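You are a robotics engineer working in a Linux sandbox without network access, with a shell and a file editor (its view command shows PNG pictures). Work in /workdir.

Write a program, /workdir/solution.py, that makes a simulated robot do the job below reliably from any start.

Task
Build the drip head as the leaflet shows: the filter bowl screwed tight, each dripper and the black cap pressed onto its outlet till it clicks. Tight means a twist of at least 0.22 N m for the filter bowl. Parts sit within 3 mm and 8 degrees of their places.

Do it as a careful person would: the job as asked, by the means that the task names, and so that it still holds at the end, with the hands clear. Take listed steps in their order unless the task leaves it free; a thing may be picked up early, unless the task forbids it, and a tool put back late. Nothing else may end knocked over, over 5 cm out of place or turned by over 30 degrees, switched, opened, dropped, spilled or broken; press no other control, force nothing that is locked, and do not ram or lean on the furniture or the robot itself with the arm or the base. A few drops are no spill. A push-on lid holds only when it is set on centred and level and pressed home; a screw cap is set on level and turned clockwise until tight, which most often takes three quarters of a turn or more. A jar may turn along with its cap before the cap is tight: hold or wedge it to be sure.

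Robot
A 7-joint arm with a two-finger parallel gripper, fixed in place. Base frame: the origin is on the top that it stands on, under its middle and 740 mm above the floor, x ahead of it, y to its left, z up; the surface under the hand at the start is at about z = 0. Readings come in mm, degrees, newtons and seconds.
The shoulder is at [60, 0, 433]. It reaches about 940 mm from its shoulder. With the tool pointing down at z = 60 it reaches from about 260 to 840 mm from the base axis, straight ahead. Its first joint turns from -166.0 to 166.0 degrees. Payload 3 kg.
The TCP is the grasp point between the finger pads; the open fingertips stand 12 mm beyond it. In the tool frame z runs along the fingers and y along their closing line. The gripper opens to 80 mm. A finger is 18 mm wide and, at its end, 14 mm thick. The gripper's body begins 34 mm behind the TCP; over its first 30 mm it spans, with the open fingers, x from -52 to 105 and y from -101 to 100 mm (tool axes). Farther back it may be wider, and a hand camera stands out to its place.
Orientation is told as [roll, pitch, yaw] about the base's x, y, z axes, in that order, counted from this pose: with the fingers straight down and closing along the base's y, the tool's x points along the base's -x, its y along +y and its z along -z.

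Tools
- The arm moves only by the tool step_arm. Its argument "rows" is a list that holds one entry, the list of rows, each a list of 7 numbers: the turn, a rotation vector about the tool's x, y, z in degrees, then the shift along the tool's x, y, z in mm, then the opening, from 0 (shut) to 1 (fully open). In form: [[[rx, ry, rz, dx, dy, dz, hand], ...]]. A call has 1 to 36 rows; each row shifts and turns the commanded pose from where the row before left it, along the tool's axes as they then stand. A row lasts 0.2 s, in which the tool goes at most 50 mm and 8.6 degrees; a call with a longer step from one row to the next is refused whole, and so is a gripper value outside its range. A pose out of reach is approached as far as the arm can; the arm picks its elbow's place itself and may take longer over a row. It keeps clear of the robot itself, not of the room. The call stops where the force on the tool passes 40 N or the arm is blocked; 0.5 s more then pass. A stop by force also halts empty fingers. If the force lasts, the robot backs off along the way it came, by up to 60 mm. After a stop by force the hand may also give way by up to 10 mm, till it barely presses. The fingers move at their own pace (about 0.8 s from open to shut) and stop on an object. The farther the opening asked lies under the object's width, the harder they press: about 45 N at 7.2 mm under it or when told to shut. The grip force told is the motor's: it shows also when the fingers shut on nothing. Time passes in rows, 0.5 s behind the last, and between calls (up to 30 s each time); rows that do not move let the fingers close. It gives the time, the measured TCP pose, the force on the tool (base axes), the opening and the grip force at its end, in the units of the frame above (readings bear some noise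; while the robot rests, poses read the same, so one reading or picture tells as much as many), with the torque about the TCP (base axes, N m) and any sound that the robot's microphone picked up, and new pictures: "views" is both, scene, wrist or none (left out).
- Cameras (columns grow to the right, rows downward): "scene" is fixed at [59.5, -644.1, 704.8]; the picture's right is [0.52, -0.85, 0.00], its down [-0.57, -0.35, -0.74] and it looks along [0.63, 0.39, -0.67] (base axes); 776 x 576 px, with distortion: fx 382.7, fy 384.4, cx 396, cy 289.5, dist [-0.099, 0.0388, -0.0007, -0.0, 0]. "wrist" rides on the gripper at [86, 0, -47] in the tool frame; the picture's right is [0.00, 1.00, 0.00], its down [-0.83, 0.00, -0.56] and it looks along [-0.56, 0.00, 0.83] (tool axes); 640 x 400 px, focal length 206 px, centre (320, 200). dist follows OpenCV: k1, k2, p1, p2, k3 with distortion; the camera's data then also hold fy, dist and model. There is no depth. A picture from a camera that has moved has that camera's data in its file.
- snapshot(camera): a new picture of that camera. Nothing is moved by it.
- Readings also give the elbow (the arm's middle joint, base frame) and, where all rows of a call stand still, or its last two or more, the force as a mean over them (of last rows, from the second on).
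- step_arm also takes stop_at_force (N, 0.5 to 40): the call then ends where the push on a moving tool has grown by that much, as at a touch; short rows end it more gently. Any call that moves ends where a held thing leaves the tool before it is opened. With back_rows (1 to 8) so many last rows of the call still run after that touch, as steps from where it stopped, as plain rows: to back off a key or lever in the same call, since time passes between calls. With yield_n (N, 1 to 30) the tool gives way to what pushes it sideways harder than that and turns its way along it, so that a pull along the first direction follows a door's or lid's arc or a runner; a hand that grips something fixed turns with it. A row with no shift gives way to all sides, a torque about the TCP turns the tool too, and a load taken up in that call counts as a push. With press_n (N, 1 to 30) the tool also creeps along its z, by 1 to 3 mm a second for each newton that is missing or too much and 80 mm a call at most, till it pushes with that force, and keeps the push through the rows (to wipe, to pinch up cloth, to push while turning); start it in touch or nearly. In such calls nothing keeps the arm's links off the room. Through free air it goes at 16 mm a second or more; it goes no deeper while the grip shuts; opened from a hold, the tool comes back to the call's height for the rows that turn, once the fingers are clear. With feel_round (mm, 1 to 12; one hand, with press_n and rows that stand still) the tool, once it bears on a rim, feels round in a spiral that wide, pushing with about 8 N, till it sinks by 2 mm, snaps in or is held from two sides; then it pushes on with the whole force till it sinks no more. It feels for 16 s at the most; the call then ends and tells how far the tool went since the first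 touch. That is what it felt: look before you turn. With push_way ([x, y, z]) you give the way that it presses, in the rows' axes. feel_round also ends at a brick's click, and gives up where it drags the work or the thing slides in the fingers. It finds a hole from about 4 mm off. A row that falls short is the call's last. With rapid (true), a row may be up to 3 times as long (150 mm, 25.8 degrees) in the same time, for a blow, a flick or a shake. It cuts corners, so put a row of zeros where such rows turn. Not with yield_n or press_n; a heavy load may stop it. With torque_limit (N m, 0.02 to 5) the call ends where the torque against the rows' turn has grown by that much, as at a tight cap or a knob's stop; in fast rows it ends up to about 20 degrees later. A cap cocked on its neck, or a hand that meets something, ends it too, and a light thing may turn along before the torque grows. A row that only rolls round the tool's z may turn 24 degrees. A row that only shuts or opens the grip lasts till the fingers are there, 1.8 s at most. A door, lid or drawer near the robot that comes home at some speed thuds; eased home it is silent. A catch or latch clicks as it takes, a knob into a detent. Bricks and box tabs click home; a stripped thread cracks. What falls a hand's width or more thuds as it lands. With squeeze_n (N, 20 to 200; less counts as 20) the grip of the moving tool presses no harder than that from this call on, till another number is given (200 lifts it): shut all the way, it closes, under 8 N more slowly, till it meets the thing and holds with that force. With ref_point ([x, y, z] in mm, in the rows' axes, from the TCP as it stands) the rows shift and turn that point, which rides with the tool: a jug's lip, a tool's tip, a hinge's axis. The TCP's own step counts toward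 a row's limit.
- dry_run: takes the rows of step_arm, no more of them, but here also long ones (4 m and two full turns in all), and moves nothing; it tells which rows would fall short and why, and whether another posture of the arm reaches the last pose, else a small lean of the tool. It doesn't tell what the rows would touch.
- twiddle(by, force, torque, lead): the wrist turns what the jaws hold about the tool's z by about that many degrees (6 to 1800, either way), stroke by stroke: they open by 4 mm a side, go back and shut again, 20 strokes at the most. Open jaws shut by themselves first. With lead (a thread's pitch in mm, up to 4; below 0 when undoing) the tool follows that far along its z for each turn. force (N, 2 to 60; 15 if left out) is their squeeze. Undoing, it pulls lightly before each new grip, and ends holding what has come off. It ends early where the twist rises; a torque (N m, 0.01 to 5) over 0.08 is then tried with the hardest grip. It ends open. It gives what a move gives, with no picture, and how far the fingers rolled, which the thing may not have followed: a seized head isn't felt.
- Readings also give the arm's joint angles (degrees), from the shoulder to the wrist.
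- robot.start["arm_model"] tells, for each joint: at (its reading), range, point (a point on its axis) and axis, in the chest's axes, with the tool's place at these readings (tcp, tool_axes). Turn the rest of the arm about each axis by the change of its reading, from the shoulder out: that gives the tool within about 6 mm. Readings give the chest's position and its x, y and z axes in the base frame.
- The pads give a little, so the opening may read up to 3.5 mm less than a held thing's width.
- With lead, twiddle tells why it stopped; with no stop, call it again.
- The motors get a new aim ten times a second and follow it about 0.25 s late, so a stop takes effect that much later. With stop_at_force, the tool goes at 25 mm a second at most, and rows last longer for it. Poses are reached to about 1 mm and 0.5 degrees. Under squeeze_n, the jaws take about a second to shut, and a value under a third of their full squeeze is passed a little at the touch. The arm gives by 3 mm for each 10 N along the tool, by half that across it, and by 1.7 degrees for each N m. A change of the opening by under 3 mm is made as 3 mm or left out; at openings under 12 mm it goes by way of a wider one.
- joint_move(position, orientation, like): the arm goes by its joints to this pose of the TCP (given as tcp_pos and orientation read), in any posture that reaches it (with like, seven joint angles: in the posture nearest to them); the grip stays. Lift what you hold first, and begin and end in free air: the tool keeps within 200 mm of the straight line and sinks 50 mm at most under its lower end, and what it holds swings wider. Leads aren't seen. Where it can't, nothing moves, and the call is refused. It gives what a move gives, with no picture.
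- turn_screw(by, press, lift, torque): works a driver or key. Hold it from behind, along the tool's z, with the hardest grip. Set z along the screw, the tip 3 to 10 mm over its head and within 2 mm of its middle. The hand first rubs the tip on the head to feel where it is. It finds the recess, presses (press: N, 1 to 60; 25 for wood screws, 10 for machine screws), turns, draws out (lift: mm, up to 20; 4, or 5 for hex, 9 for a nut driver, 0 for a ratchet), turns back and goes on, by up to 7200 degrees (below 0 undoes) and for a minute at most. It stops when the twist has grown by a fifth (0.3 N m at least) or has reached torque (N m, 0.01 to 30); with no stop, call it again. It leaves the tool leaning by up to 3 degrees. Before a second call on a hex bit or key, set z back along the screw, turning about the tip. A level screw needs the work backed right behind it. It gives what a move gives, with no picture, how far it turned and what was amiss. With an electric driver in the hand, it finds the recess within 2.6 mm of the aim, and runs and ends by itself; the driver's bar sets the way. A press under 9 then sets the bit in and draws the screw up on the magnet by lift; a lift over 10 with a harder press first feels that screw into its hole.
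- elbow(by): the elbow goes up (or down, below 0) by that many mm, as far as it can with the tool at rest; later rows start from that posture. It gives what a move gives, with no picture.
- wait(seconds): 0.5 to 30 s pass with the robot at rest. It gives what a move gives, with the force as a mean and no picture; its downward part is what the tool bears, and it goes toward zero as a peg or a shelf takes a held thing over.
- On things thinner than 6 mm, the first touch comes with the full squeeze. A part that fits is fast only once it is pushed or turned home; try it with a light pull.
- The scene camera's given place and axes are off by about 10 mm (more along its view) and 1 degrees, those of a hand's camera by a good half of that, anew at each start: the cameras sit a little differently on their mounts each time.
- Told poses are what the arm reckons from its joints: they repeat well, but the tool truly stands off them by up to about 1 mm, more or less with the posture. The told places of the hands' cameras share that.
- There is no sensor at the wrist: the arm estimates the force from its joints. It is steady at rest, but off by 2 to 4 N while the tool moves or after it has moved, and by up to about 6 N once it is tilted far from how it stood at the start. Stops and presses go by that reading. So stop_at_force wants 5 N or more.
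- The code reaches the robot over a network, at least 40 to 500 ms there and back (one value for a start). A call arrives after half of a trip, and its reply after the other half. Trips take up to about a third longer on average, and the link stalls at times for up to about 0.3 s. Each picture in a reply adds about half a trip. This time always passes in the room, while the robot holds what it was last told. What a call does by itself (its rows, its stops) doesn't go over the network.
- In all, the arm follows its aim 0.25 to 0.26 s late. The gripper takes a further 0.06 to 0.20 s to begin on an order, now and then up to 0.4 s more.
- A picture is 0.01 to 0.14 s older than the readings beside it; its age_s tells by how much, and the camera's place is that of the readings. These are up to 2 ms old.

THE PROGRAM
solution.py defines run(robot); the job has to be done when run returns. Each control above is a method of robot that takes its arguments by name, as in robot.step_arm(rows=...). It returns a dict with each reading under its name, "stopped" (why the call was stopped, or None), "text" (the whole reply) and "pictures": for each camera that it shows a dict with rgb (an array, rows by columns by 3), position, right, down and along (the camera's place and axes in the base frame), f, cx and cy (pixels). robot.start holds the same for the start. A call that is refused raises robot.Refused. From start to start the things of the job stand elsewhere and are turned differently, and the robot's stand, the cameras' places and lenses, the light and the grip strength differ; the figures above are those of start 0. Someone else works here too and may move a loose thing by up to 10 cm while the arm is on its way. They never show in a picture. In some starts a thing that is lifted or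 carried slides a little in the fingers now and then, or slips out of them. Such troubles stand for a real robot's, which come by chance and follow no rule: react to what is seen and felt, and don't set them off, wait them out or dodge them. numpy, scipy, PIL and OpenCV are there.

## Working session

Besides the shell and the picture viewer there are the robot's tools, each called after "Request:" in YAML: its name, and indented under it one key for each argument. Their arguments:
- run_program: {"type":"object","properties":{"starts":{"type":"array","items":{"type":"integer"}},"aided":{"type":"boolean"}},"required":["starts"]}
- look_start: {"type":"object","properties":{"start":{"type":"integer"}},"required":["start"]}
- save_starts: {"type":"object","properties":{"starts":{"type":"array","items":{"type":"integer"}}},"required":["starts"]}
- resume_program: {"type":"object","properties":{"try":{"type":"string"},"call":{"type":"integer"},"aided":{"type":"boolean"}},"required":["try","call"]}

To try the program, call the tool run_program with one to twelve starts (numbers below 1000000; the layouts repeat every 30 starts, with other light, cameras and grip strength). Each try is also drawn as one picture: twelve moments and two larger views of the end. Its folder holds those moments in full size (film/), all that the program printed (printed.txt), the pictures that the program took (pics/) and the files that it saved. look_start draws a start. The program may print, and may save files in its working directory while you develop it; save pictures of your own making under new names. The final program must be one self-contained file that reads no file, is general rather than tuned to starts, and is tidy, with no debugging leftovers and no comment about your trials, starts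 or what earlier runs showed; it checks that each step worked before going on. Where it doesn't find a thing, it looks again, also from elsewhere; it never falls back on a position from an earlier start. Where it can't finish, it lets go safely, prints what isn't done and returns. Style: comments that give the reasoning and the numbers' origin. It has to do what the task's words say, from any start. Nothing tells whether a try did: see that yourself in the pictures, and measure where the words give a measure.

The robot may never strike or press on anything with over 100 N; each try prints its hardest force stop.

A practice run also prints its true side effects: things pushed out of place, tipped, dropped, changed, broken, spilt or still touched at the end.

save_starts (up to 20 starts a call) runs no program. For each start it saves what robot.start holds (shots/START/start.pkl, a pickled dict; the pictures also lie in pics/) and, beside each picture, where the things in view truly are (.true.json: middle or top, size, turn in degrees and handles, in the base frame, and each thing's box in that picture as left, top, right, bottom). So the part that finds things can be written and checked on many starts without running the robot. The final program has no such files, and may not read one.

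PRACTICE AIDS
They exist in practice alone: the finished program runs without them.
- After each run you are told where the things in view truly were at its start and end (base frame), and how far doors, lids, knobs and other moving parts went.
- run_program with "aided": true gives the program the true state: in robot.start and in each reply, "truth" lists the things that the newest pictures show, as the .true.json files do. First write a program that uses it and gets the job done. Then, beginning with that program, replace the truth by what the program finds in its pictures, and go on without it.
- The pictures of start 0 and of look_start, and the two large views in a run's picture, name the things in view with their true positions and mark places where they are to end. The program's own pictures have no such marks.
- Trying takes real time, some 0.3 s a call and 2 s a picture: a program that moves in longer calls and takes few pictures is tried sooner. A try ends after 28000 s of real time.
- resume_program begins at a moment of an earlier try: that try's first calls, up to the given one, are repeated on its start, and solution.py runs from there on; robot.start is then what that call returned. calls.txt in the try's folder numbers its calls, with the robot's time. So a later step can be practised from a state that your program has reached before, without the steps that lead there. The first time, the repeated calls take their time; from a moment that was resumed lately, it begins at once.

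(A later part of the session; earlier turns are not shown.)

View /workdir/dev/m_wrist1.jpg

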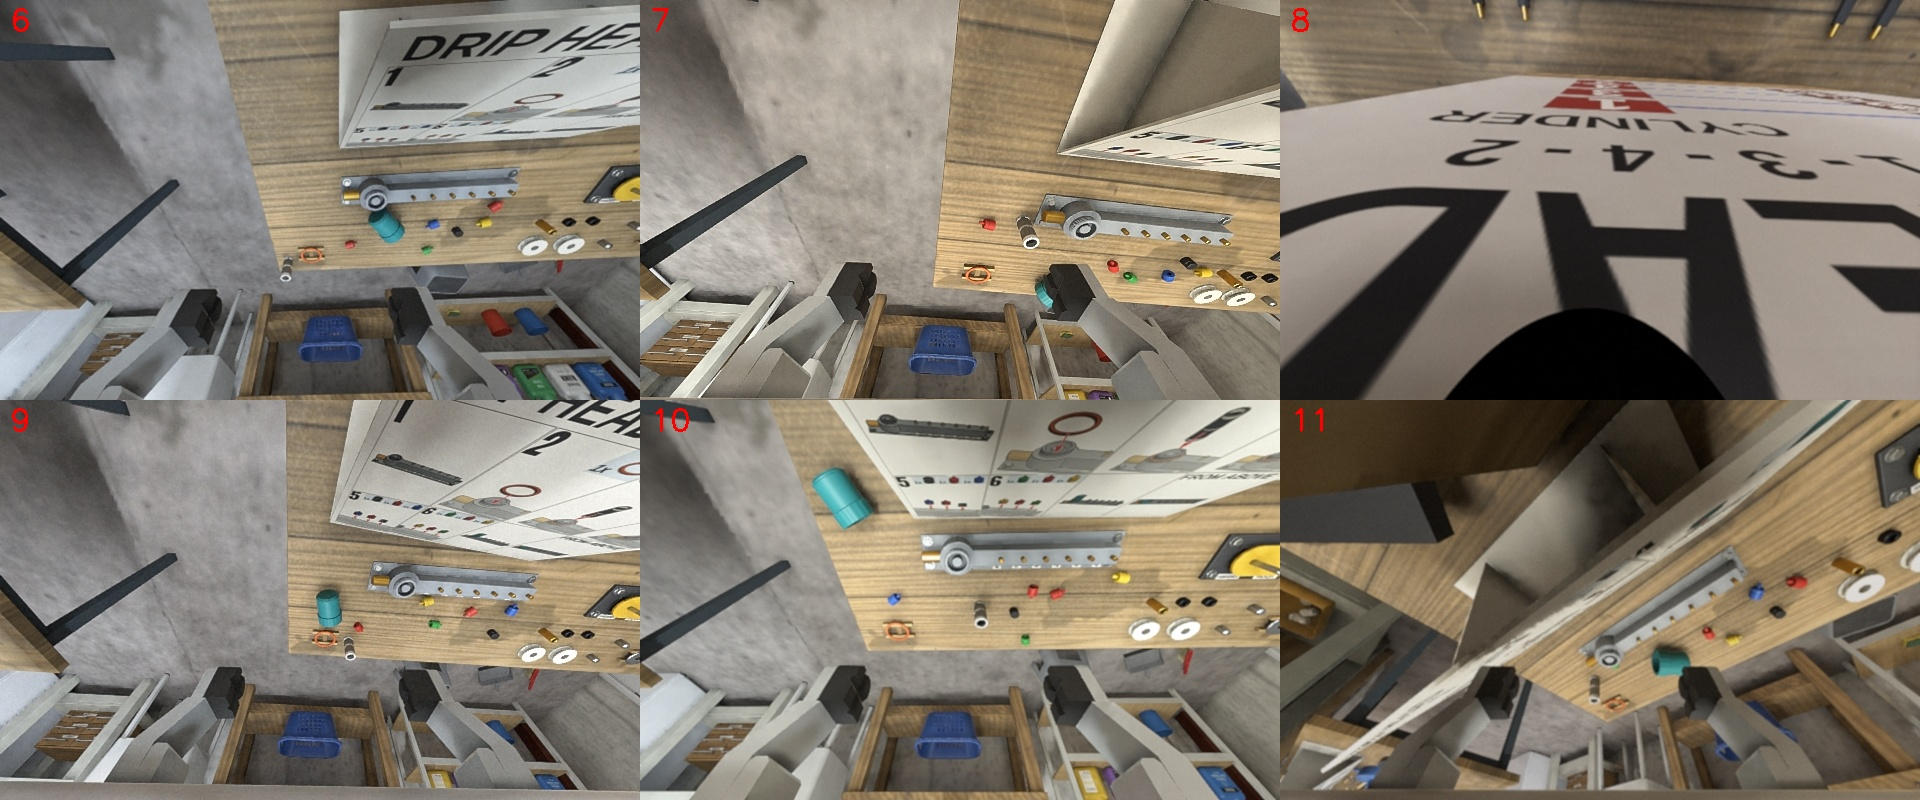

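```bash
cd /workdir && pip list 2>/dev/null | head -40; cat > dev/base.py <<'E'
import numpy as np, cv2, pickle, time
from scipy.spatial.transform import Rotation as Rot
R0 = np.diag([-1., 1., -1.])
def rot(roll=0, pitch=0, yaw=0):
    return Rot.from_euler('xyz', [roll, pitch, yaw], degrees=True).as_matrix() @ R0
def ypt(yaw, tilt=0, side=0):
    "tilt>0: camera side up"
    return rot(0,0,yaw) @ Rot.from_euler('YX',[tilt,side],degrees=True).as_matrix()
class Arm:
    def __init__(s, robot):
        s.r = robot; s.hand = 1.0; s.take(robot.start); s.log=[]
    def take(s, o):
        s.o = o; s.p = np.array(o['tcp_pos'], float); s.R = rot(*o['orientation']); return o
    def rows(s, p, R, step=45, ang=8):
        rv = Rot.from_matrix(s.R.T @ R).as_rotvec()
        d = np.array(p, float) - s.p
        n = int(max(1, np.ceil(np.linalg.norm(d)/step), np.ceil(np.degrees(np.linalg.norm(rv))/ang)))
        out = []; Rc = s.R
        for i in range(n):
            out.append([*np.degrees(rv/n), *(Rc.T @ d/n), s.hand]); Rc = Rc @ Rot.from_rotvec(rv/n).as_matrix()
        return [[float(x) for x in r] for r in out]
    def go(s, p, R=None, step=45, ang=8, **kw):
        R = s.R if R is None else R
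        rows = s.rows(p, R, step, ang)
        views = kw.pop('views', None)
        for i in range(0, len(rows), 36):
            k = dict(kw)
            if views and i+36 >= len(rows): k['views'] = views
            o = s.take(s.r.step_arm(rows=[rows[i:i+36]], **k))
            if o['stopped']: print('STOP', o['stopped']); break
        return o
    def grip(s, hand, **kw):
        s.hand = hand
        return s.take(s.r.step_arm(rows=[[[0,0,0,0,0,0,hand]]], **kw))
    def snap(s, cam='wrist', tag=''):
        o = s.r.snapshot(camera=cam)
        s.log.append(dict(tag=tag, cam=cam, p=s.p.copy(), R=s.R.copy(), pic=o['pictures'][cam], truth=o.get('truth'), gap=s.o['finger_gap'], q=s.o['joint angles']))
        return o
    def save(s):
        pickle.dump(s.log, open('log.pkl','wb'))
    def show(s, tag=''):
        o=s.o; print(tag, o['clock'], o['tcp_pos'], o['orientation'], o['ft_force'], o['ft_torque'], o['finger_gap'], o['grasp_force'], o['joint angles'], o['stopped'])
E
cat > dev/e1.py <<'E'
def run(robot):
    a = Arm(robot)
    print(robot.start.keys())
    a.go([560,150,420], rot(0,0,90)); a.show(); print(a.o['text']); print(a.o.keys())
    o=a.snap(); print(o.keys(), o['text'])
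    a.go([620,220,300], rot(0,0,180)); a.show(); a.snap(); a.snap('scene')
    a.go([600,235,200], ypt(180,20)); a.show(); a.snap(); a.snap('scene')
    a.go([590,130,190], ypt(180,20)); a.show(); a.snap()
    a.go([590,330,190], ypt(180,20)); a.show(); a.snap()
    a.go([590,130,110], ypt(180,20)); a.show(); a.snap()
    a.go([590,330,110], ypt(180,20)); a.show(); a.snap()
    a.go([620,200,150], ypt(180,0)); a.show(); a.snap()
    a.go([600,110,80], ypt(180,0)); a.show(); a.snap()
    a.go([600,260,70], ypt(180,0)); a.show(); a.snap()
    a.go([690,280,120], ypt(180,0)); a.go([690,280,40], ypt(180,0)); a.show(); a.snap()
    a.go([690,280,150], ypt(90,0)); a.go([730,145,110], ypt(90,0)); a.show(); a.snap(); a.snap('scene')
    a.go([730,145,150], ypt(0,0)); a.go([790,-46,110], ypt(0,0)); a.go([790,-46,45], ypt(0,0)); a.show(); a.snap(); a.snap('scene')
    a.go([700,-46,150], ypt(0,0)); a.go([560,-100,150], ypt(90,0)); a.go([513,-100,100], ypt(90,0)); a.show(); a.snap(); a.snap('scene')
    a.save()
E
cat dev/base.py dev/e1.py > solution.py
```

```text
(no output)
```

Request:
run_program:
  starts: [10]
  aided: true

```text
start 10: the program ran to its end; ended at 39 s after 39 calls; force stops 0; side effects: none; picture: runs/004_start10/film.png
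truly, at the start (base frame, mm): filter screen middle [731.0, 145.0, 31.0], turned -144.0 degrees; rubber gasket middle [800.0, -46.0, 12.0], turned 92.0 degrees; filter bowl middle [513.0, -73.0, 27.0], turned -153.0 degrees; blue dripper middle [706.0, -34.0, 10.0], turned -51.0 degrees; red dripper middle [694.0, 305.0, 10.0], turned -64.0 degrees; blanking cap middle [745.0, 222.0, 10.0], turned -130.0 degrees; yellow dripper middle [657.0, 415.0, 10.0], turned 79.0 degrees; red dripper middle [692.0, 252.0, 10.0], turned 179.0 degrees; green dripper middle [833.0, 262.0, 10.0], turned -170.0 degrees; leaflet middle [450.0, 235.0, 133.0], turned 90.0 degrees
truly, at the end (base frame, mm): filter screen middle [731.0, 145.0, 31.0], turned -144.0 degrees; rubber gasket middle [800.0, -46.0, 12.0], turned 92.0 degrees; filter bowl middle [513.0, -73.0, 27.0], turned -153.0 degrees; blue dripper middle [706.0, -34.0, 10.0], turned -51.0 degrees; red dripper middle [693.0, 384.0, 10.0], turned -163.0 degrees; blanking cap middle [745.0, 222.0, 10.0], turned -130.0 degrees; yellow dripper middle [657.0, 415.0, 10.0], turned 79.0 degrees; red dripper middle [692.0, 252.0, 10.0], turned 179.0 degrees; leaflet middle [449.0, 235.0, 133.0], turned 90.0 degrees; ignition lead boot middle [193.0, 181.0, 7.0], turned 91.0 degrees
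topped', 'text', 'clock', 'tcp_pos', 'orientation', 'ft_force', 'ft_torque', 'finger_gap', 'grasp_force', 'joint angles', 'elbow', "joints allow a turn about the tool's z of", 'chest position', 'chest axes', 'truth', 'pictures'])
dict_keys(['stopped', 'text', 'taken', 'truth', 'pictures']) taken
 6.1 [620.7, 219.3, 299.6] [0.1, 0.2, 179.8] [-1.8, -1.0, 0.4] [0.16, -0.35, 0.06] 80.0 0.0 [13.7, 18.3, 8.1, 114.9, -3.7, 47.0, -155.9] None
 7.5 [599.8, 235.5, 200.0] [0.0, 19.9, 179.7] [-1.4, -0.8, 1.0] [0.25, -0.32, 0.06] 80.0 0.0 [31.0, 25.1, -9.3, 129.5, -27.5, 8.3, -129.9] None
 8.9 [589.2, 129.3, 189.4] [-0.2, 20.0, -179.7] [-0.8, -1.7, 1.4] [0.3, -0.17, 0.07] 80.0 0.1 [18.7, 22.4, -8.9, 138.0, -31.2, 0.2, -138.1] None
 11.3 [591.3, 329.6, 190.5] [0.0, 19.8, -180.0] [-1.7, -1.6, 0.6] [0.32, -0.31, 0.0] 80.0 0.2 [39.7, 30.5, -8.9, 120.7, -26.5, 13.7, -122.3] None
STOP stopped in row 4: the arm was blocked; the commanded pose is now the measured one
 12.7 [591.9, 253.3, 160.5] [0.0, 19.8, -180.0] [-1.6, -1.9, 0.5] [0.32, -0.31, 0.03] 80.0 0.1 [34.7, 31.2, -11.6, 127.3, -30.5, 4.8, -124.3] stopped in row 4: the arm was blocked; the commanded pose is now the measured one
STOP stopped in row 2: the arm was blocked; the commanded pose is now the measured one
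 13.6 [592.8, 255.7, 159.7] [0.0, 19.8, -180.0] [-1.6, -1.5, 1.0] [0.27, -0.29, 0.06] 80.0 0.1 [34.8, 31.4, -11.5, 126.9, -30.5, 5.0, -124.1] stopped in row 2: the arm was blocked; the commanded pose is now the measured one
 15.7 [620.0, 201.9, 150.3] [0.0, 0.2, -179.8] [-0.8, -0.6, 0.7] [0.17, -0.15, 0.02] 80.0 0.1 [6.7, 34.7, 12.6, 116.1, -14.4, 30.4, -150.7] None
 16.9 [598.5, 110.1, 79.9] [0.0, -0.3, 179.9] [-0.5, -0.4, -0.2] [0.1, -0.05, -0.1] 80.0 0.0 [-0.1, 39.9, 9.5, 122.0, -18.0, 19.7, -155.6] None
 19.2 [601.6, 259.1, 69.9] [0.0, 0.1, 179.8] [-0.7, -0.6, -0.7] [0.07, -0.11, -0.1] 80.0 0.1 [14.9, 46.2, 9.6, 110.6, -16.8, 24.5, -142.9] None
 21.6 [690.3, 279.8, 39.5] [0.0, 0.0, 179.7] [-1.1, 0.3, -0.8] [0.08, -0.13, -0.16] 80.0 0.1 [15.2, 61.3, 9.9, 84.5, -15.1, 35.4, -147.4] None
 26.1 [731.1, 145.2, 109.4] [-0.2, -0.2, 90.4] [-1.6, 0.3, 1.4] [-0.02, -0.12, -0.07] 80.0 0.0 [17.8, 51.1, -6.3, 91.2, 8.3, 37.9, -83.1] None
 32.8 [791.3, -45.7, 46.5] [0.0, 0.1, 0.0] [-1.3, -0.7, 0.1] [0.15, -0.17, -0.1] 80.0 0.1 [11.4, 70.2, -21.2, 68.8, 28.1, 46.1, -16.5] None
 39.1 [512.8, -100.2, 100.2] [0.1, 0.0, 89.9] [-0.8, -0.8, -1.2] [0.25, -0.08, 0.01] 80.0 0.1 [-4.2, 29.1, -5.6, 140.3, 14.3, 11.1, -113.1] None
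```

```bash
cd /workdir && ls -R runs/004_start10 | head -80; head -c 2500 runs/004_start10/printed.txt; head -20 runs/004_start10/calls.txt | cut -c1-250
```

```text
runs/004_start10:
calls.txt
film
film.png
log.pkl
pics
printed.txt
solution.py

runs/004_start10/film:
00_0s.png
01_6s.png
02_6s.png
03_8s.png
04_13s.png
05_19s.png
06_26s.png
07_32s.png
08_33s.png
09_38s.png
10_39s.png
11_39s.png

runs/004_start10/pics:
000_scene.json
000_scene.png
000_wrist.json
000_wrist.png
002_wrist.json
002_wrist.png
005_wrist.json
005_wrist.png
006_scene.json
006_scene.png
008_wrist.json
008_wrist.png
009_scene.json
009_scene.png
011_wrist.json
011_wrist.png
013_wrist.json
013_wrist.png
016_wrist.json
016_wrist.png
018_wrist.json
018_wrist.png
020_wrist.json
020_wrist.png
022_wrist.json
022_wrist.png
025_wrist.json
025_wrist.png
028_wrist.json
028_wrist.png
032_wrist.json
032_wrist.png
033_scene.json
033_scene.png
038_wrist.json
038_wrist.png
039_scene.json
039_scene.png
044_wrist.json
044_wrist.png
045_scene.json
045_scene.png
dict_keys(['stopped', 'text', 'clock', 'tcp_pos', 'orientation', 'ft_force', 'ft_torque', 'finger_gap', 'grasp_force', 'joint angles', 'elbow', 'chest position', 'chest axes', 'truth', 'pictures', 'arm_model'])
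 3.0 [560.1, 150.1, 420.2] [0.1, 0.1, 90.3] [0.3, -0.2, -0.2] [-0.04, -0.03, -0.12] 80.0 0.0 [15.7, -3.6, 1.0, 124.5, 0.0, 59.2, -73.6] None
clock: 3.0
tcp_pos: [560.1, 150.1, 420.2]
orientation: [0.1, 0.1, 90.3]
ft_force: [0.3, -0.2, -0.2]
ft_torque: [-0.04, -0.03, -0.12]
finger_gap: 80.0
grasp_force: 0.0
joint angles: [15.7, -3.6, 1.0, 124.5, 0.0, 59.2, -73.6]
elbow: [120.0, 17.9, 754.1]
joints allow a turn about the tool's z of: [190.0, -130.0]
chest position: [-0.1, 0.0, 433.0]
chest axes: [[1.0, 0.0, 0.0], [0.0, 1.0, 0.0], [0.0, 0.0, 1.0]]
dict_keys(['stopped', 'text', 'clock', 'tcp_pos', 'orientation', 'ft_force', 'ft_torque', 'finger_gap', 'grasp_force', 'joint angles', 'elbow', "joints allow a turn about the tool's z of", 'chest position', 'chest axes', 'truth', 'pictures'])
dict_keys(['stopped', 'text', 'taken', 'truth', 'pictures']) taken
 6.1 [620.7, 219.3, 299.6] [0.1, 0.2, 179.8] [-1.8, -1.0, 0.4] [0.16, -0.35, 0.06] 80.0 0.0 [13.7, 18.3, 8.1, 114.9, -3.7, 47.0, -155.9] None
 7.5 [599.8, 235.5, 200.0] [0.0, 19.9, 179.7] [-1.4, -0.8, 1.0] [0.25, -0.32, 0.06] 80.0 0.0 [31.0, 25.1, -9.3, 129.5, -27.5, 8.3, -129.9] None
 8.9 [589.2, 129.3, 189.4] [-0.2, 20.0, -179.7] [-0.8, -1.7, 1.4] [0.3, -0.17, 0.07] 80.0 0.1 [18.7, 22.4, -8.9, 138.0, -31.2, 0.2, -138.1] None
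 11.3 [591.3, 329.6, 190.5] [0.0, 19.8, -180.0] [-1.7, -1.6, 0.6] [0.32, -0.31, 0.0] 80.0 0.2 [39.7, 30.5, -8.9, 120.7, -26.5, 13.7, -122.3] None
STOP stopped in row 4: the arm was blocked; the commanded pose is now the measured one
 12.7 [591.9, 253.3, 160.5] [0.0, 19.8, -180.0] [-1.6, -1.9, 0.5] [0.32, -0.31, 0.03] 80.0 0.1 [34.7, 31.2, -11.6, 127.3, -30.5, 4.8, -124.3] stopped in row 4: the arm was blocked; the commanded pose is now the measured one
STOP stopped in row 2: the arm was blocked; the commanded pose is now the measured one
 13.6 [592.8, 255.7, 159.7] [0.0, 19.8, -180.0] [-1.6, -1.5, 1.0] [0.27, -0.29, 0.06] 80.0 0.1 [34.8, 31.4, -11.5, 126.9, -30.5, 5.0, -124.1] stopped in row 2: the arm was blocked; the commanded pose is now the measured one
 15.7 [620.0, 201.9, 150.3] [0.0, 0.2, -179.8] [-0.8, -0.6, 0.7] [0.17, -0.15, 0.02] 80.0 0.1 [6.7, 34.7, 12.6, 116.1, -14.4, 30.4, -150.7] None
 16.9 [598.5, 110.1, 79.9] [0.0, -0.3, 179.9] [-0.5, -0.4, -0.2] [0.1, -0.05, -0.1] 1 3.0 s step_arm
2 3.0 s snapshot
3 6.1 s step_arm
4 6.1 s snapshot
5 6.2 s snapshot
6 7.5 s step_arm
7 7.5 s snapshot
8 7.7 s snapshot
9 8.9 s step_arm
10 8.9 s snapshot
11 11.3 s step_arm
12 11.4 s snapshot
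13 12.7 s step_arm
14 12.7 s snapshot
15 13.6 s step_arm
16 13.7 s snapshot
17 15.7 s step_arm
18 15.7 s snapshot
19 16.9 s step_arm
20 17.0 s snapshot
```

View /workdir/runs/004_start10/film.png

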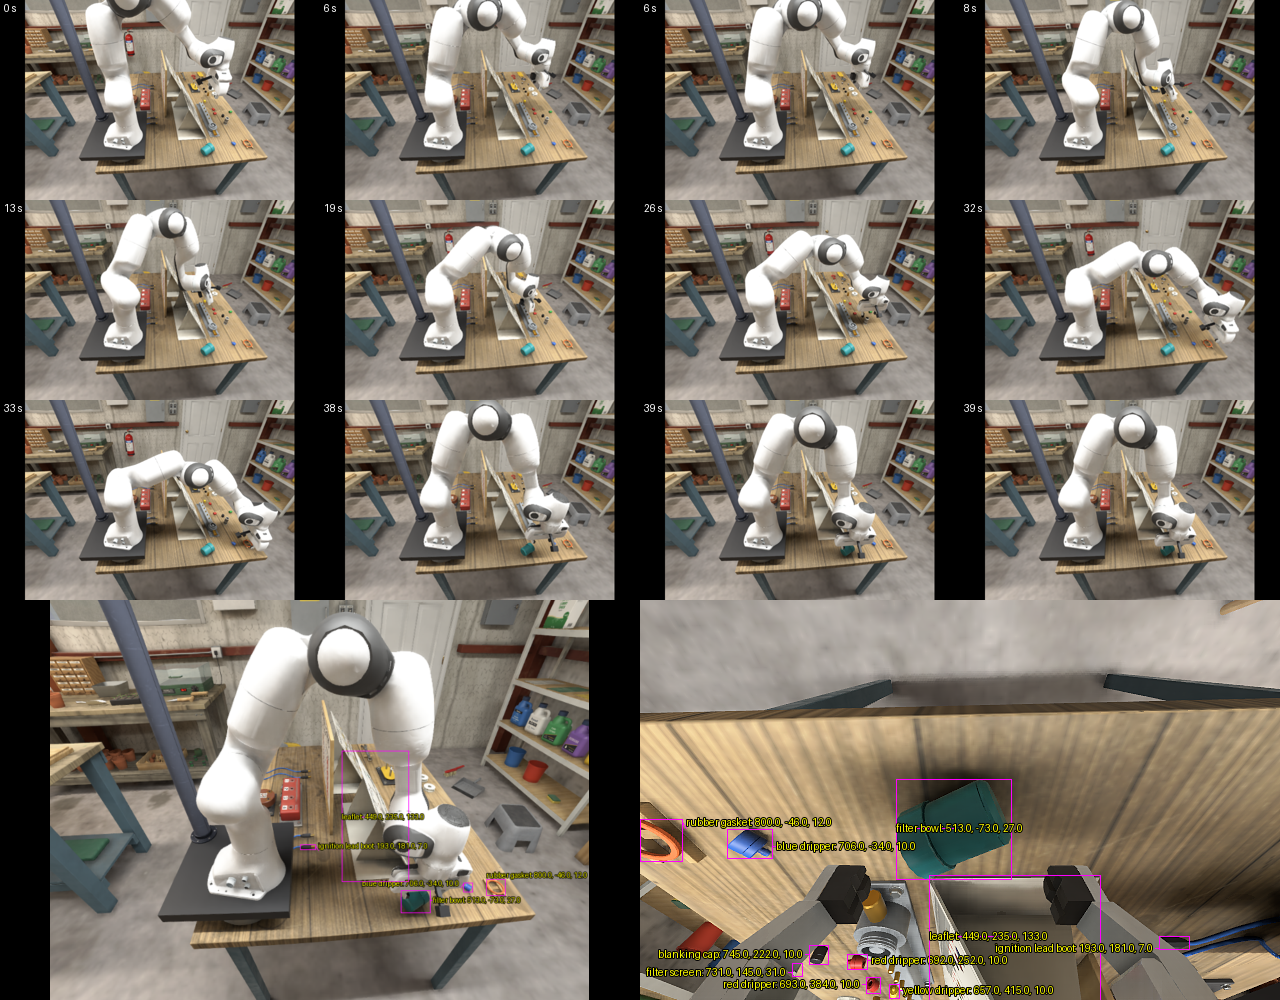

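```bash
cd /workdir && cat > dev/up.py <<'E'
import sys, cv2, numpy as np
# usage: up.py out scale cols files[:x0,y0,x1,y1]...
out, sc, cols = sys.argv[1], float(sys.argv[2]), int(sys.argv[3])
ims=[]
for f in sys.argv[4:]:
    f,_,b=f.partition(':')
    im=cv2.imread(f)
    if b:
        x0,y0,x1,y1=map(int,b.split(',')); im=im[y0:y1,x0:x1]
    im=cv2.resize(im,None,fx=sc,fy=sc,interpolation=cv2.INTER_CUBIC)
    cv2.putText(im,'/'.join(f.split('/')[-3::2])[:-4],(5,15),0,0.5,(0,0,255),1)
    ims.append(im)
h=max(i.shape[0] for i in ims); w=max(i.shape[1] for i in ims)
ims=[cv2.copyMakeBorder(i,0,h-i.shape[0],0,w-i.shape[1],0) for i in ims]
while len(ims)%cols: ims.append(np.zeros_like(ims[0]))
cv2.imwrite(out,np.vstack([np.hstack(ims[i:i+cols]) for i in range(0,len(ims),cols)]))
E
P=runs/004_start10/pics; python3 dev/up.py dev/a.png 2.5 1 $P/008_wrist.png; python3 dev/up.py dev/b.png 1.5 2 $P/020_wrist.png $P/022_wrist.png $P/025_wrist.png $P/028_wrist.png $P/032_wrist.png $P/038_wrist.png
```

```text
(no output)
```

View /workdir/dev/a.png

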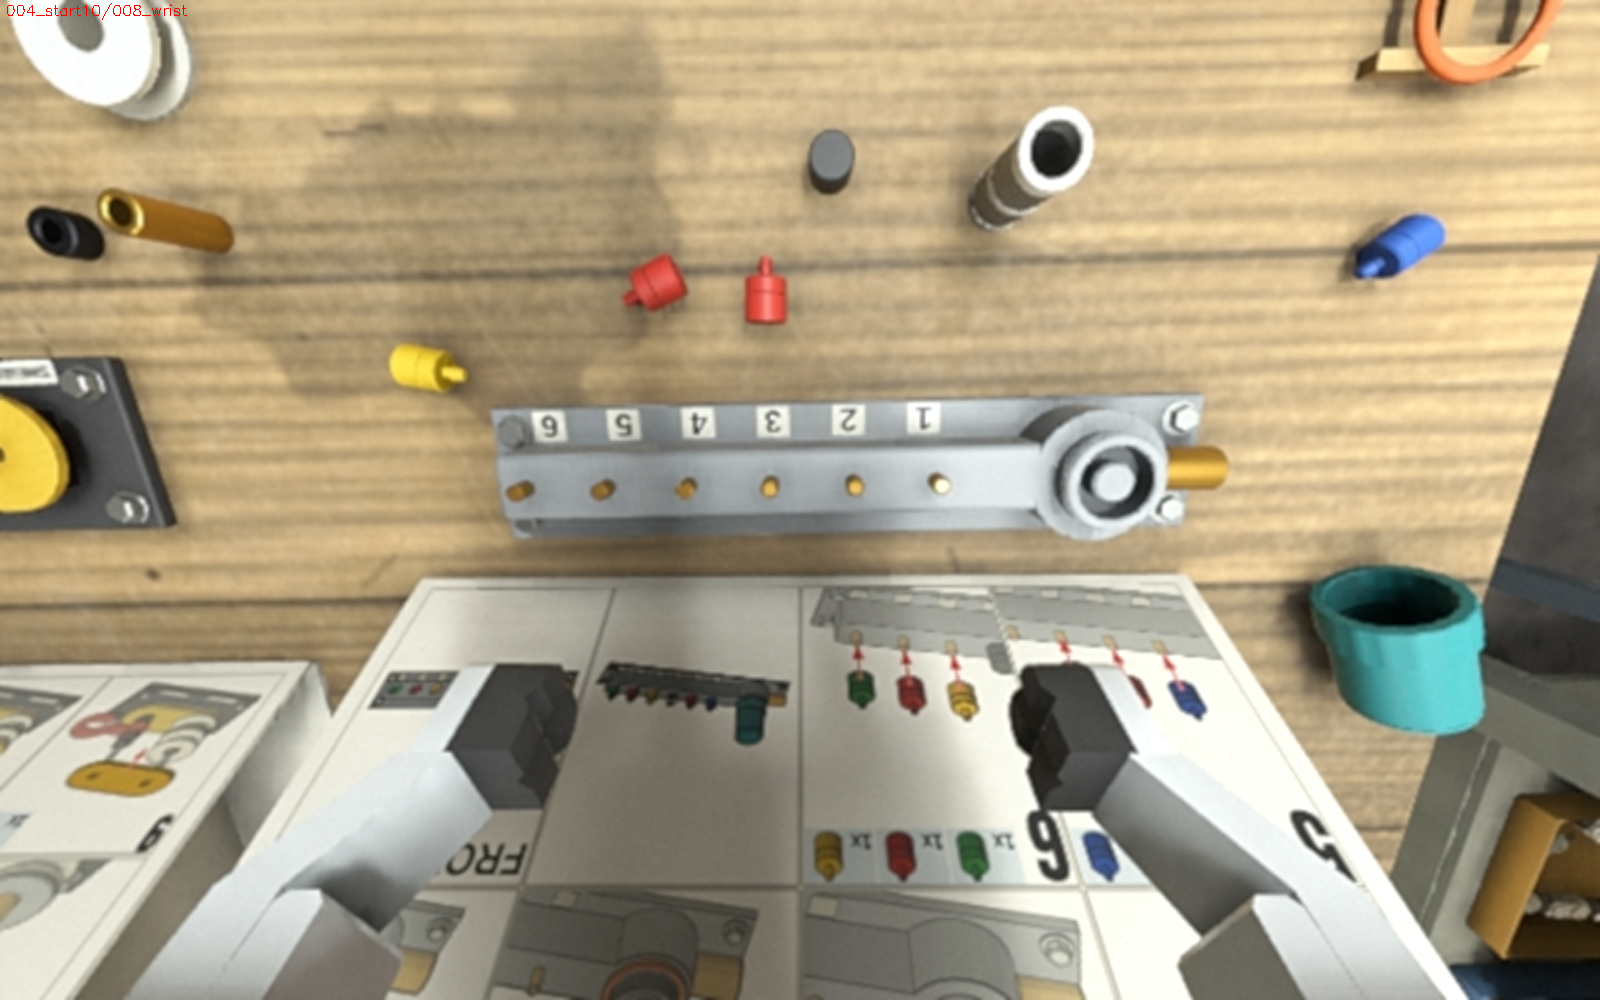

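View /workdir/dev/b.png

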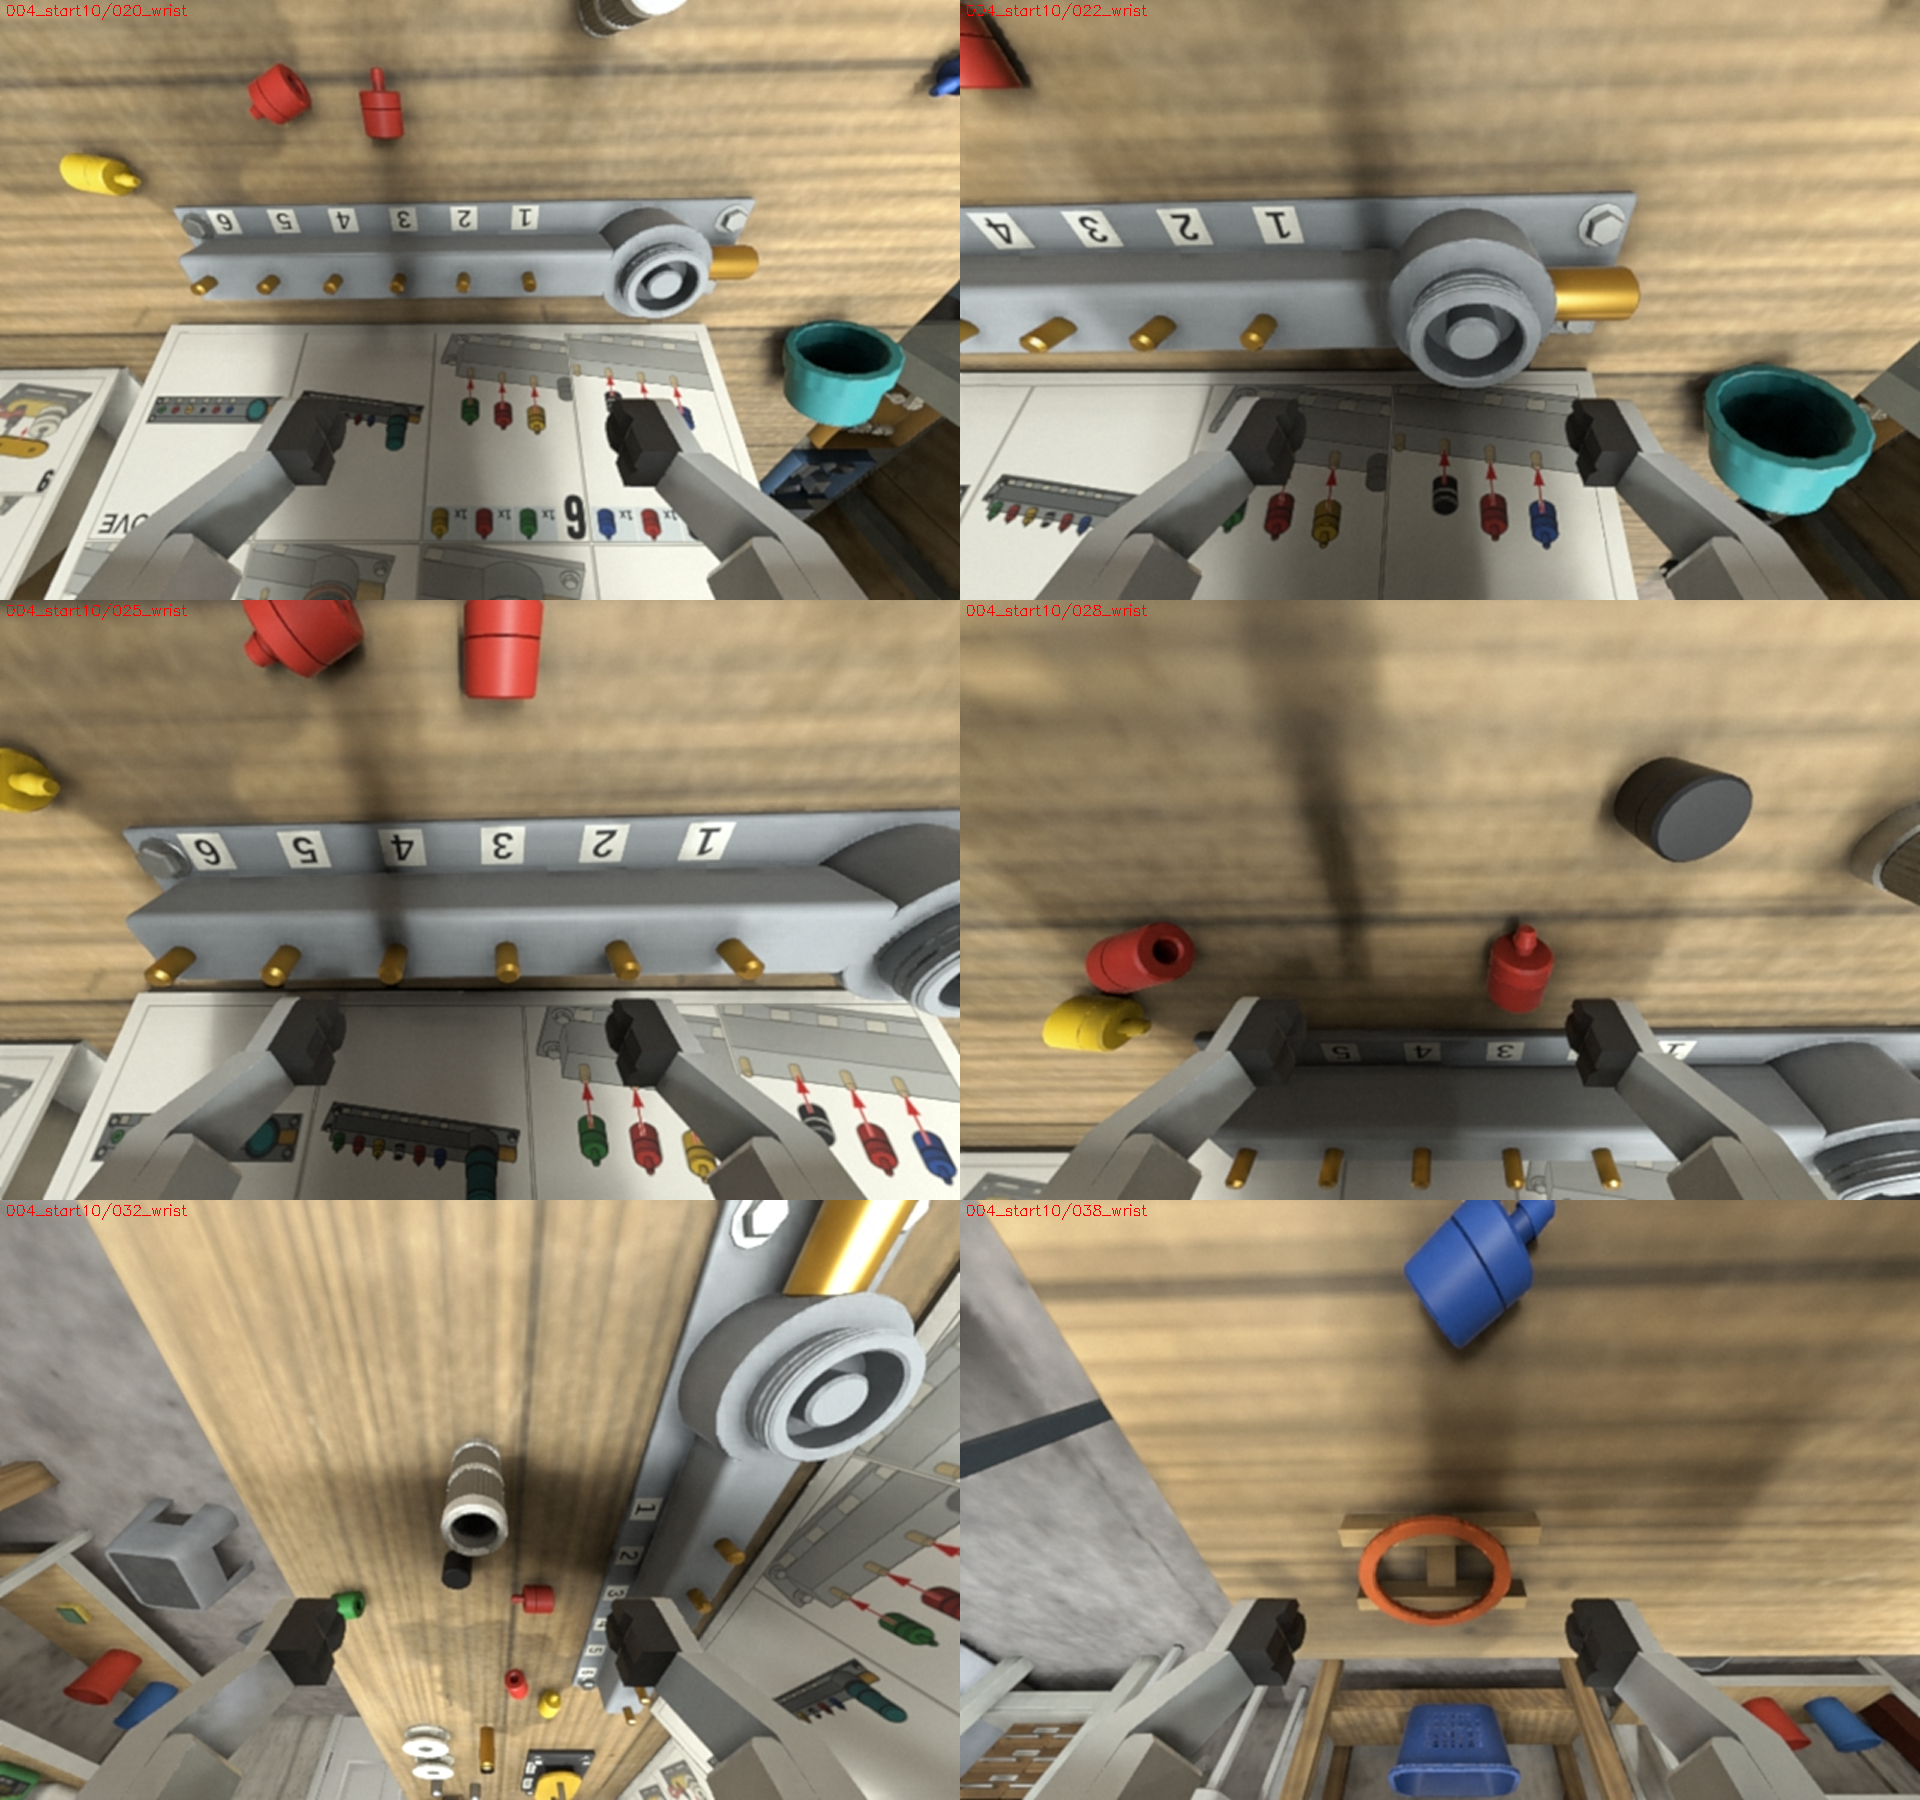

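```bash
cd /workdir && cat > dev/e2.py <<'E'
def run(robot):
    a = Arm(robot)
    a.go(a.p+[0,0,100])
    c=robot.start['pictures']['scene']; P=c['position']+c['along']*400+c['down']*40
    print(P, c['along'])
    a.go([P[0],P[1],max(P[2],470)]); a.show()
    yaw0=np.degrees(np.arctan2(c['right'][1],c['right'][0]))
    a.grip(0.25)
    for y in (0,90,180):
        y=(yaw0+y+60)%360-60
        a.go(a.p, rot(0,0,y)); a.show(); a.snap('scene')
    a.go(a.p, rot(0,0,90)); a.go(a.p, rot(0,0,0))
    a.go([560,-70,400]); a.go([540,-70,150])
    def touch(R,z0):
        a.go([540,-70,z0],R)
        a.go([540,-70,-5],R,step=5,stop_at_force=7); a.show('touch')
        a.go([540,-70,z0+10],R)
    for t,z0 in ((0,25),(20,25),(30,30),(40,35),(45,40),(50,45),(55,50),(60,55),(70,70)):
        print('tilt',t); touch(ypt(0,t),z0)
    a.go([540,-70,150],ypt(0,0)); a.go([540,-70,150],ypt(90,0))
    for t,z0 in ((10,30),(20,40),(30,55),(45,80)):
        print('side',t); touch(ypt(90,0,t),z0)
    a.go([540,-70,150],ypt(90,0)); a.go([540,-70,150],ypt(180,0))
    for t,z0 in ((10,25),(20,30),(25,40),(30,45),(35,55),(45,70),(55,90)):
        print('tilt',-t); touch(ypt(180,-t),z0)
    a.save()
E
cat dev/base.py dev/e2.py > solution.py
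```

```text
(no output)
```

Request:
run_program:
  starts: [6]
  aided: true

```text
start 6: the program ran to its end; ended at 103 s after 110 calls; force stops 15, the hardest at 68 N; side effects: none; picture: runs/005_start6/film.png
truly, at the start (base frame, mm): filter screen middle [851.0, -104.0, 31.0], turned -59.0 degrees; rubber gasket middle [823.0, -39.0, 12.0], turned 93.0 degrees; filter bowl middle [703.0, 132.0, 27.0], turned -137.0 degrees; blue dripper middle [721.0, 250.0, 10.0], turned 121.0 degrees; red dripper middle [663.0, 378.0, 10.0], turned -44.0 degrees; blanking cap middle [743.0, 320.0, 10.0], turned 77.0 degrees; yellow dripper middle [715.0, 368.0, 10.0], turned 109.0 degrees; red dripper middle [783.0, 64.0, 10.0], turned -64.0 degrees; green dripper middle [806.0, 267.0, 10.0], turned -56.0 degrees; leaflet middle [426.0, 225.0, 133.0], turned 93.0 degrees
truly, at the end (base frame, mm): filter screen middle [851.0, -104.0, 31.0], turned -59.0 degrees; rubber gasket middle [823.0, -39.0, 12.0], turned 93.0 degrees; filter bowl middle [703.0, 132.0, 27.0], turned -137.0 degrees; blue dripper middle [721.0, 250.0, 10.0], turned 121.0 degrees; red dripper middle [663.0, 378.0, 10.0], turned -44.0 degrees; blanking cap middle [743.0, 320.0, 10.0], turned 77.0 degrees; yellow dripper middle [715.0, 368.0, 10.0], turned 109.0 degrees; red dripper middle [783.0, 64.0, 10.0], turned -64.0 degrees; green dripper middle [806.0, 267.0, 10.0], turned -56.0 degrees; leaflet middle [426.0, 225.0, 133.0], turned 93.0 degrees; ignition lead boot middle [204.0, 220.0, 7.0], turned 93.0 degrees; ignition lead boot middle [208.0, 160.0, 7.0], turned 93.0 degrees
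 row's line, as far along as the tool got
STOP stopped in row 2: the force on the tool passed its limit at 55 N (the readings are from after the stop); the commanded pose is now the measured one
tilt -35
STOP stopped in row 2: the force on the tool passed its limit at 47 N (the readings are from after the stop); the commanded pose is now the measured one
STOP stopped in row 2: the force on the tool changed by as much as was asked; the commanded pose now lies on the row's line, as far along as the tool got
touch 96.8 [256.8, 221.9, 365.9] [0.6, -2.2, -61.0] [-3.5, 1.8, 0.6] [-0.27, -0.08, -0.04] 19.8 0.0 [117.9, -86.2, -59.9, 160.5, -61.5, 97.9, -198.1] stopped in row 2: the force on the tool changed by as much as was asked; the commanded pose now lies on the row's line, as far along as the tool got
STOP stopped in row 2: the force on the tool passed its limit at 59 N (the readings are from after the stop); the commanded pose is now the measured one
tilt -45
STOP stopped in row 2: the force on the tool passed its limit at 57 N (the readings are from after the stop); the commanded pose is now the measured one
STOP stopped in row 2: the force on the tool changed by as much as was asked; the commanded pose now lies on the row's line, as far along as the tool got
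touch 99.5 [256.2, 220.7, 366.4] [-0.1, -2.1, -64.9] [-5.1, 0.8, 2.8] [-0.06, -0.32, 0.07] 19.8 0.0 [117.1, -85.0, -59.8, 160.3, -60.2, 97.0, -195.0] stopped in row 2: the force on the tool changed by as much as was asked; the commanded pose now lies on the row's line, as far along as the tool got
STOP stopped in row 2: the force on the tool passed its limit at 45 N (the readings are from after the stop); the commanded pose is now the measured one
tilt -55
STOP stopped in row 2: the force on the tool passed its limit at 48 N (the readings are from after the stop); the commanded pose is now the measured one
STOP stopped in row 2: the force on the tool changed by as much as was asked; the commanded pose now lies on the row's line, as far along as the tool got
touch 102.2 [256.9, 218.6, 366.3] [-0.1, -2.5, -67.5] [-6.1, 0.7, 3.2] [-0.29, -0.35, 0.06] 19.6 0.2 [116.3, -83.9, -59.5, 160.4, -59.6, 96.4, -193.1] stopped in row 2: the force on the tool changed by as much as was asked; the commanded pose now lies on the row's line, as far along as the tool got
STOP stopped in row 2: the force on the tool passed its limit at 49 N (the readings are from after the stop); the commanded pose is now the measured one
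```

```bash
cd /workdir && cut -c1-200 runs/005_start6/printed.txt | head -14; python3 dev/up.py dev/a.png 1 3 runs/005_start6/pics/0[01][1-9]_scene.png runs/005_start6/pics/010_scene.png 2>&1 | tail -1; ls runs/005_start6/pics
```

```text
[207.188 429.588 370.76 ] [-0.0351 -0.6075 -0.7935]
 4.3 [207.4, 430.1, 470.4] [-0.1, -0.1, 0.0] [-0.2, 0.7, 0.9] [0.04, 0.02, -0.02] 80.0 0.0 [19.2, -26.5, 46.1, 131.1, 20.0, 69.2, 54.7] None
 10.8 [207.8, 430.3, 470.7] [0.0, 0.3, 176.7] [0.5, 1.0, 0.4] [-0.22, 0.1, -0.1] 20.2 0.0 [49.1, -18.9, 20.2, 131.7, 6.8, 66.2, -111.2] None
 13.8 [207.9, 429.9, 470.1] [-0.1, 0.0, -93.2] [1.4, 0.1, -0.5] [-0.12, 0.11, -0.02] 20.2 0.0 [61.1, -17.9, 9.0, 131.8, 3.2, 65.9, -198.4] None
 16.5 [207.2, 429.2, 469.4] [0.3, 0.0, -33.8] [-0.8, 0.0, -0.3] [-0.08, -0.06, -0.02] 20.2 0.0 [163.6, -71.8, -62.1, 126.6, -58.7, 99.6, -208.6] None
tilt 0
touch 24.7 [267.2, 323.3, 443.0] [-0.5, -0.8, -34.9] [-0.1, 0.4, 0.2] [-0.29, -0.07, 0.04] 20.2 0.0 [155.7, -98.7, -54.4, 137.7, -67.9, 120.9, -208.5] None
tilt 20
touch 30.0 [266.7, 308.1, 431.1] [-1.2, -0.6, -35.9] [0.8, 1.3, 1.2] [-0.31, 0.26, -0.13] 20.2 0.1 [151.7, -98.8, -55.6, 140.5, -66.9, 119.4, -208.6] None
tilt 30
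touch 35.4 [266.1, 294.3, 420.3] [-2.3, -0.7, -36.9] [-0.7, 0.2, 0.6] [-0.12, 0.16, -0.11] 20.2 0.0 [148.6, -99.3, -56.7, 142.7, -66.1, 119.0, -208.4] None
tilt 40
touch 40.5 [266.2, 282.3, 412.7] [-3.4, -0.6, -37.5] [-0.4, 0.4, -0.1] [-0.11, 0.15, 0.0] 20.2 0.0 [145.4, -98.8, -57.6, 144.3, -64.9, 117.9, -208.9] None
tilt 45

000_scene.json
000_scene.png
000_wrist.json
000_wrist.png
007_scene.json
007_scene.png
009_scene.json
009_scene.png
011_scene.json
011_scene.png
```

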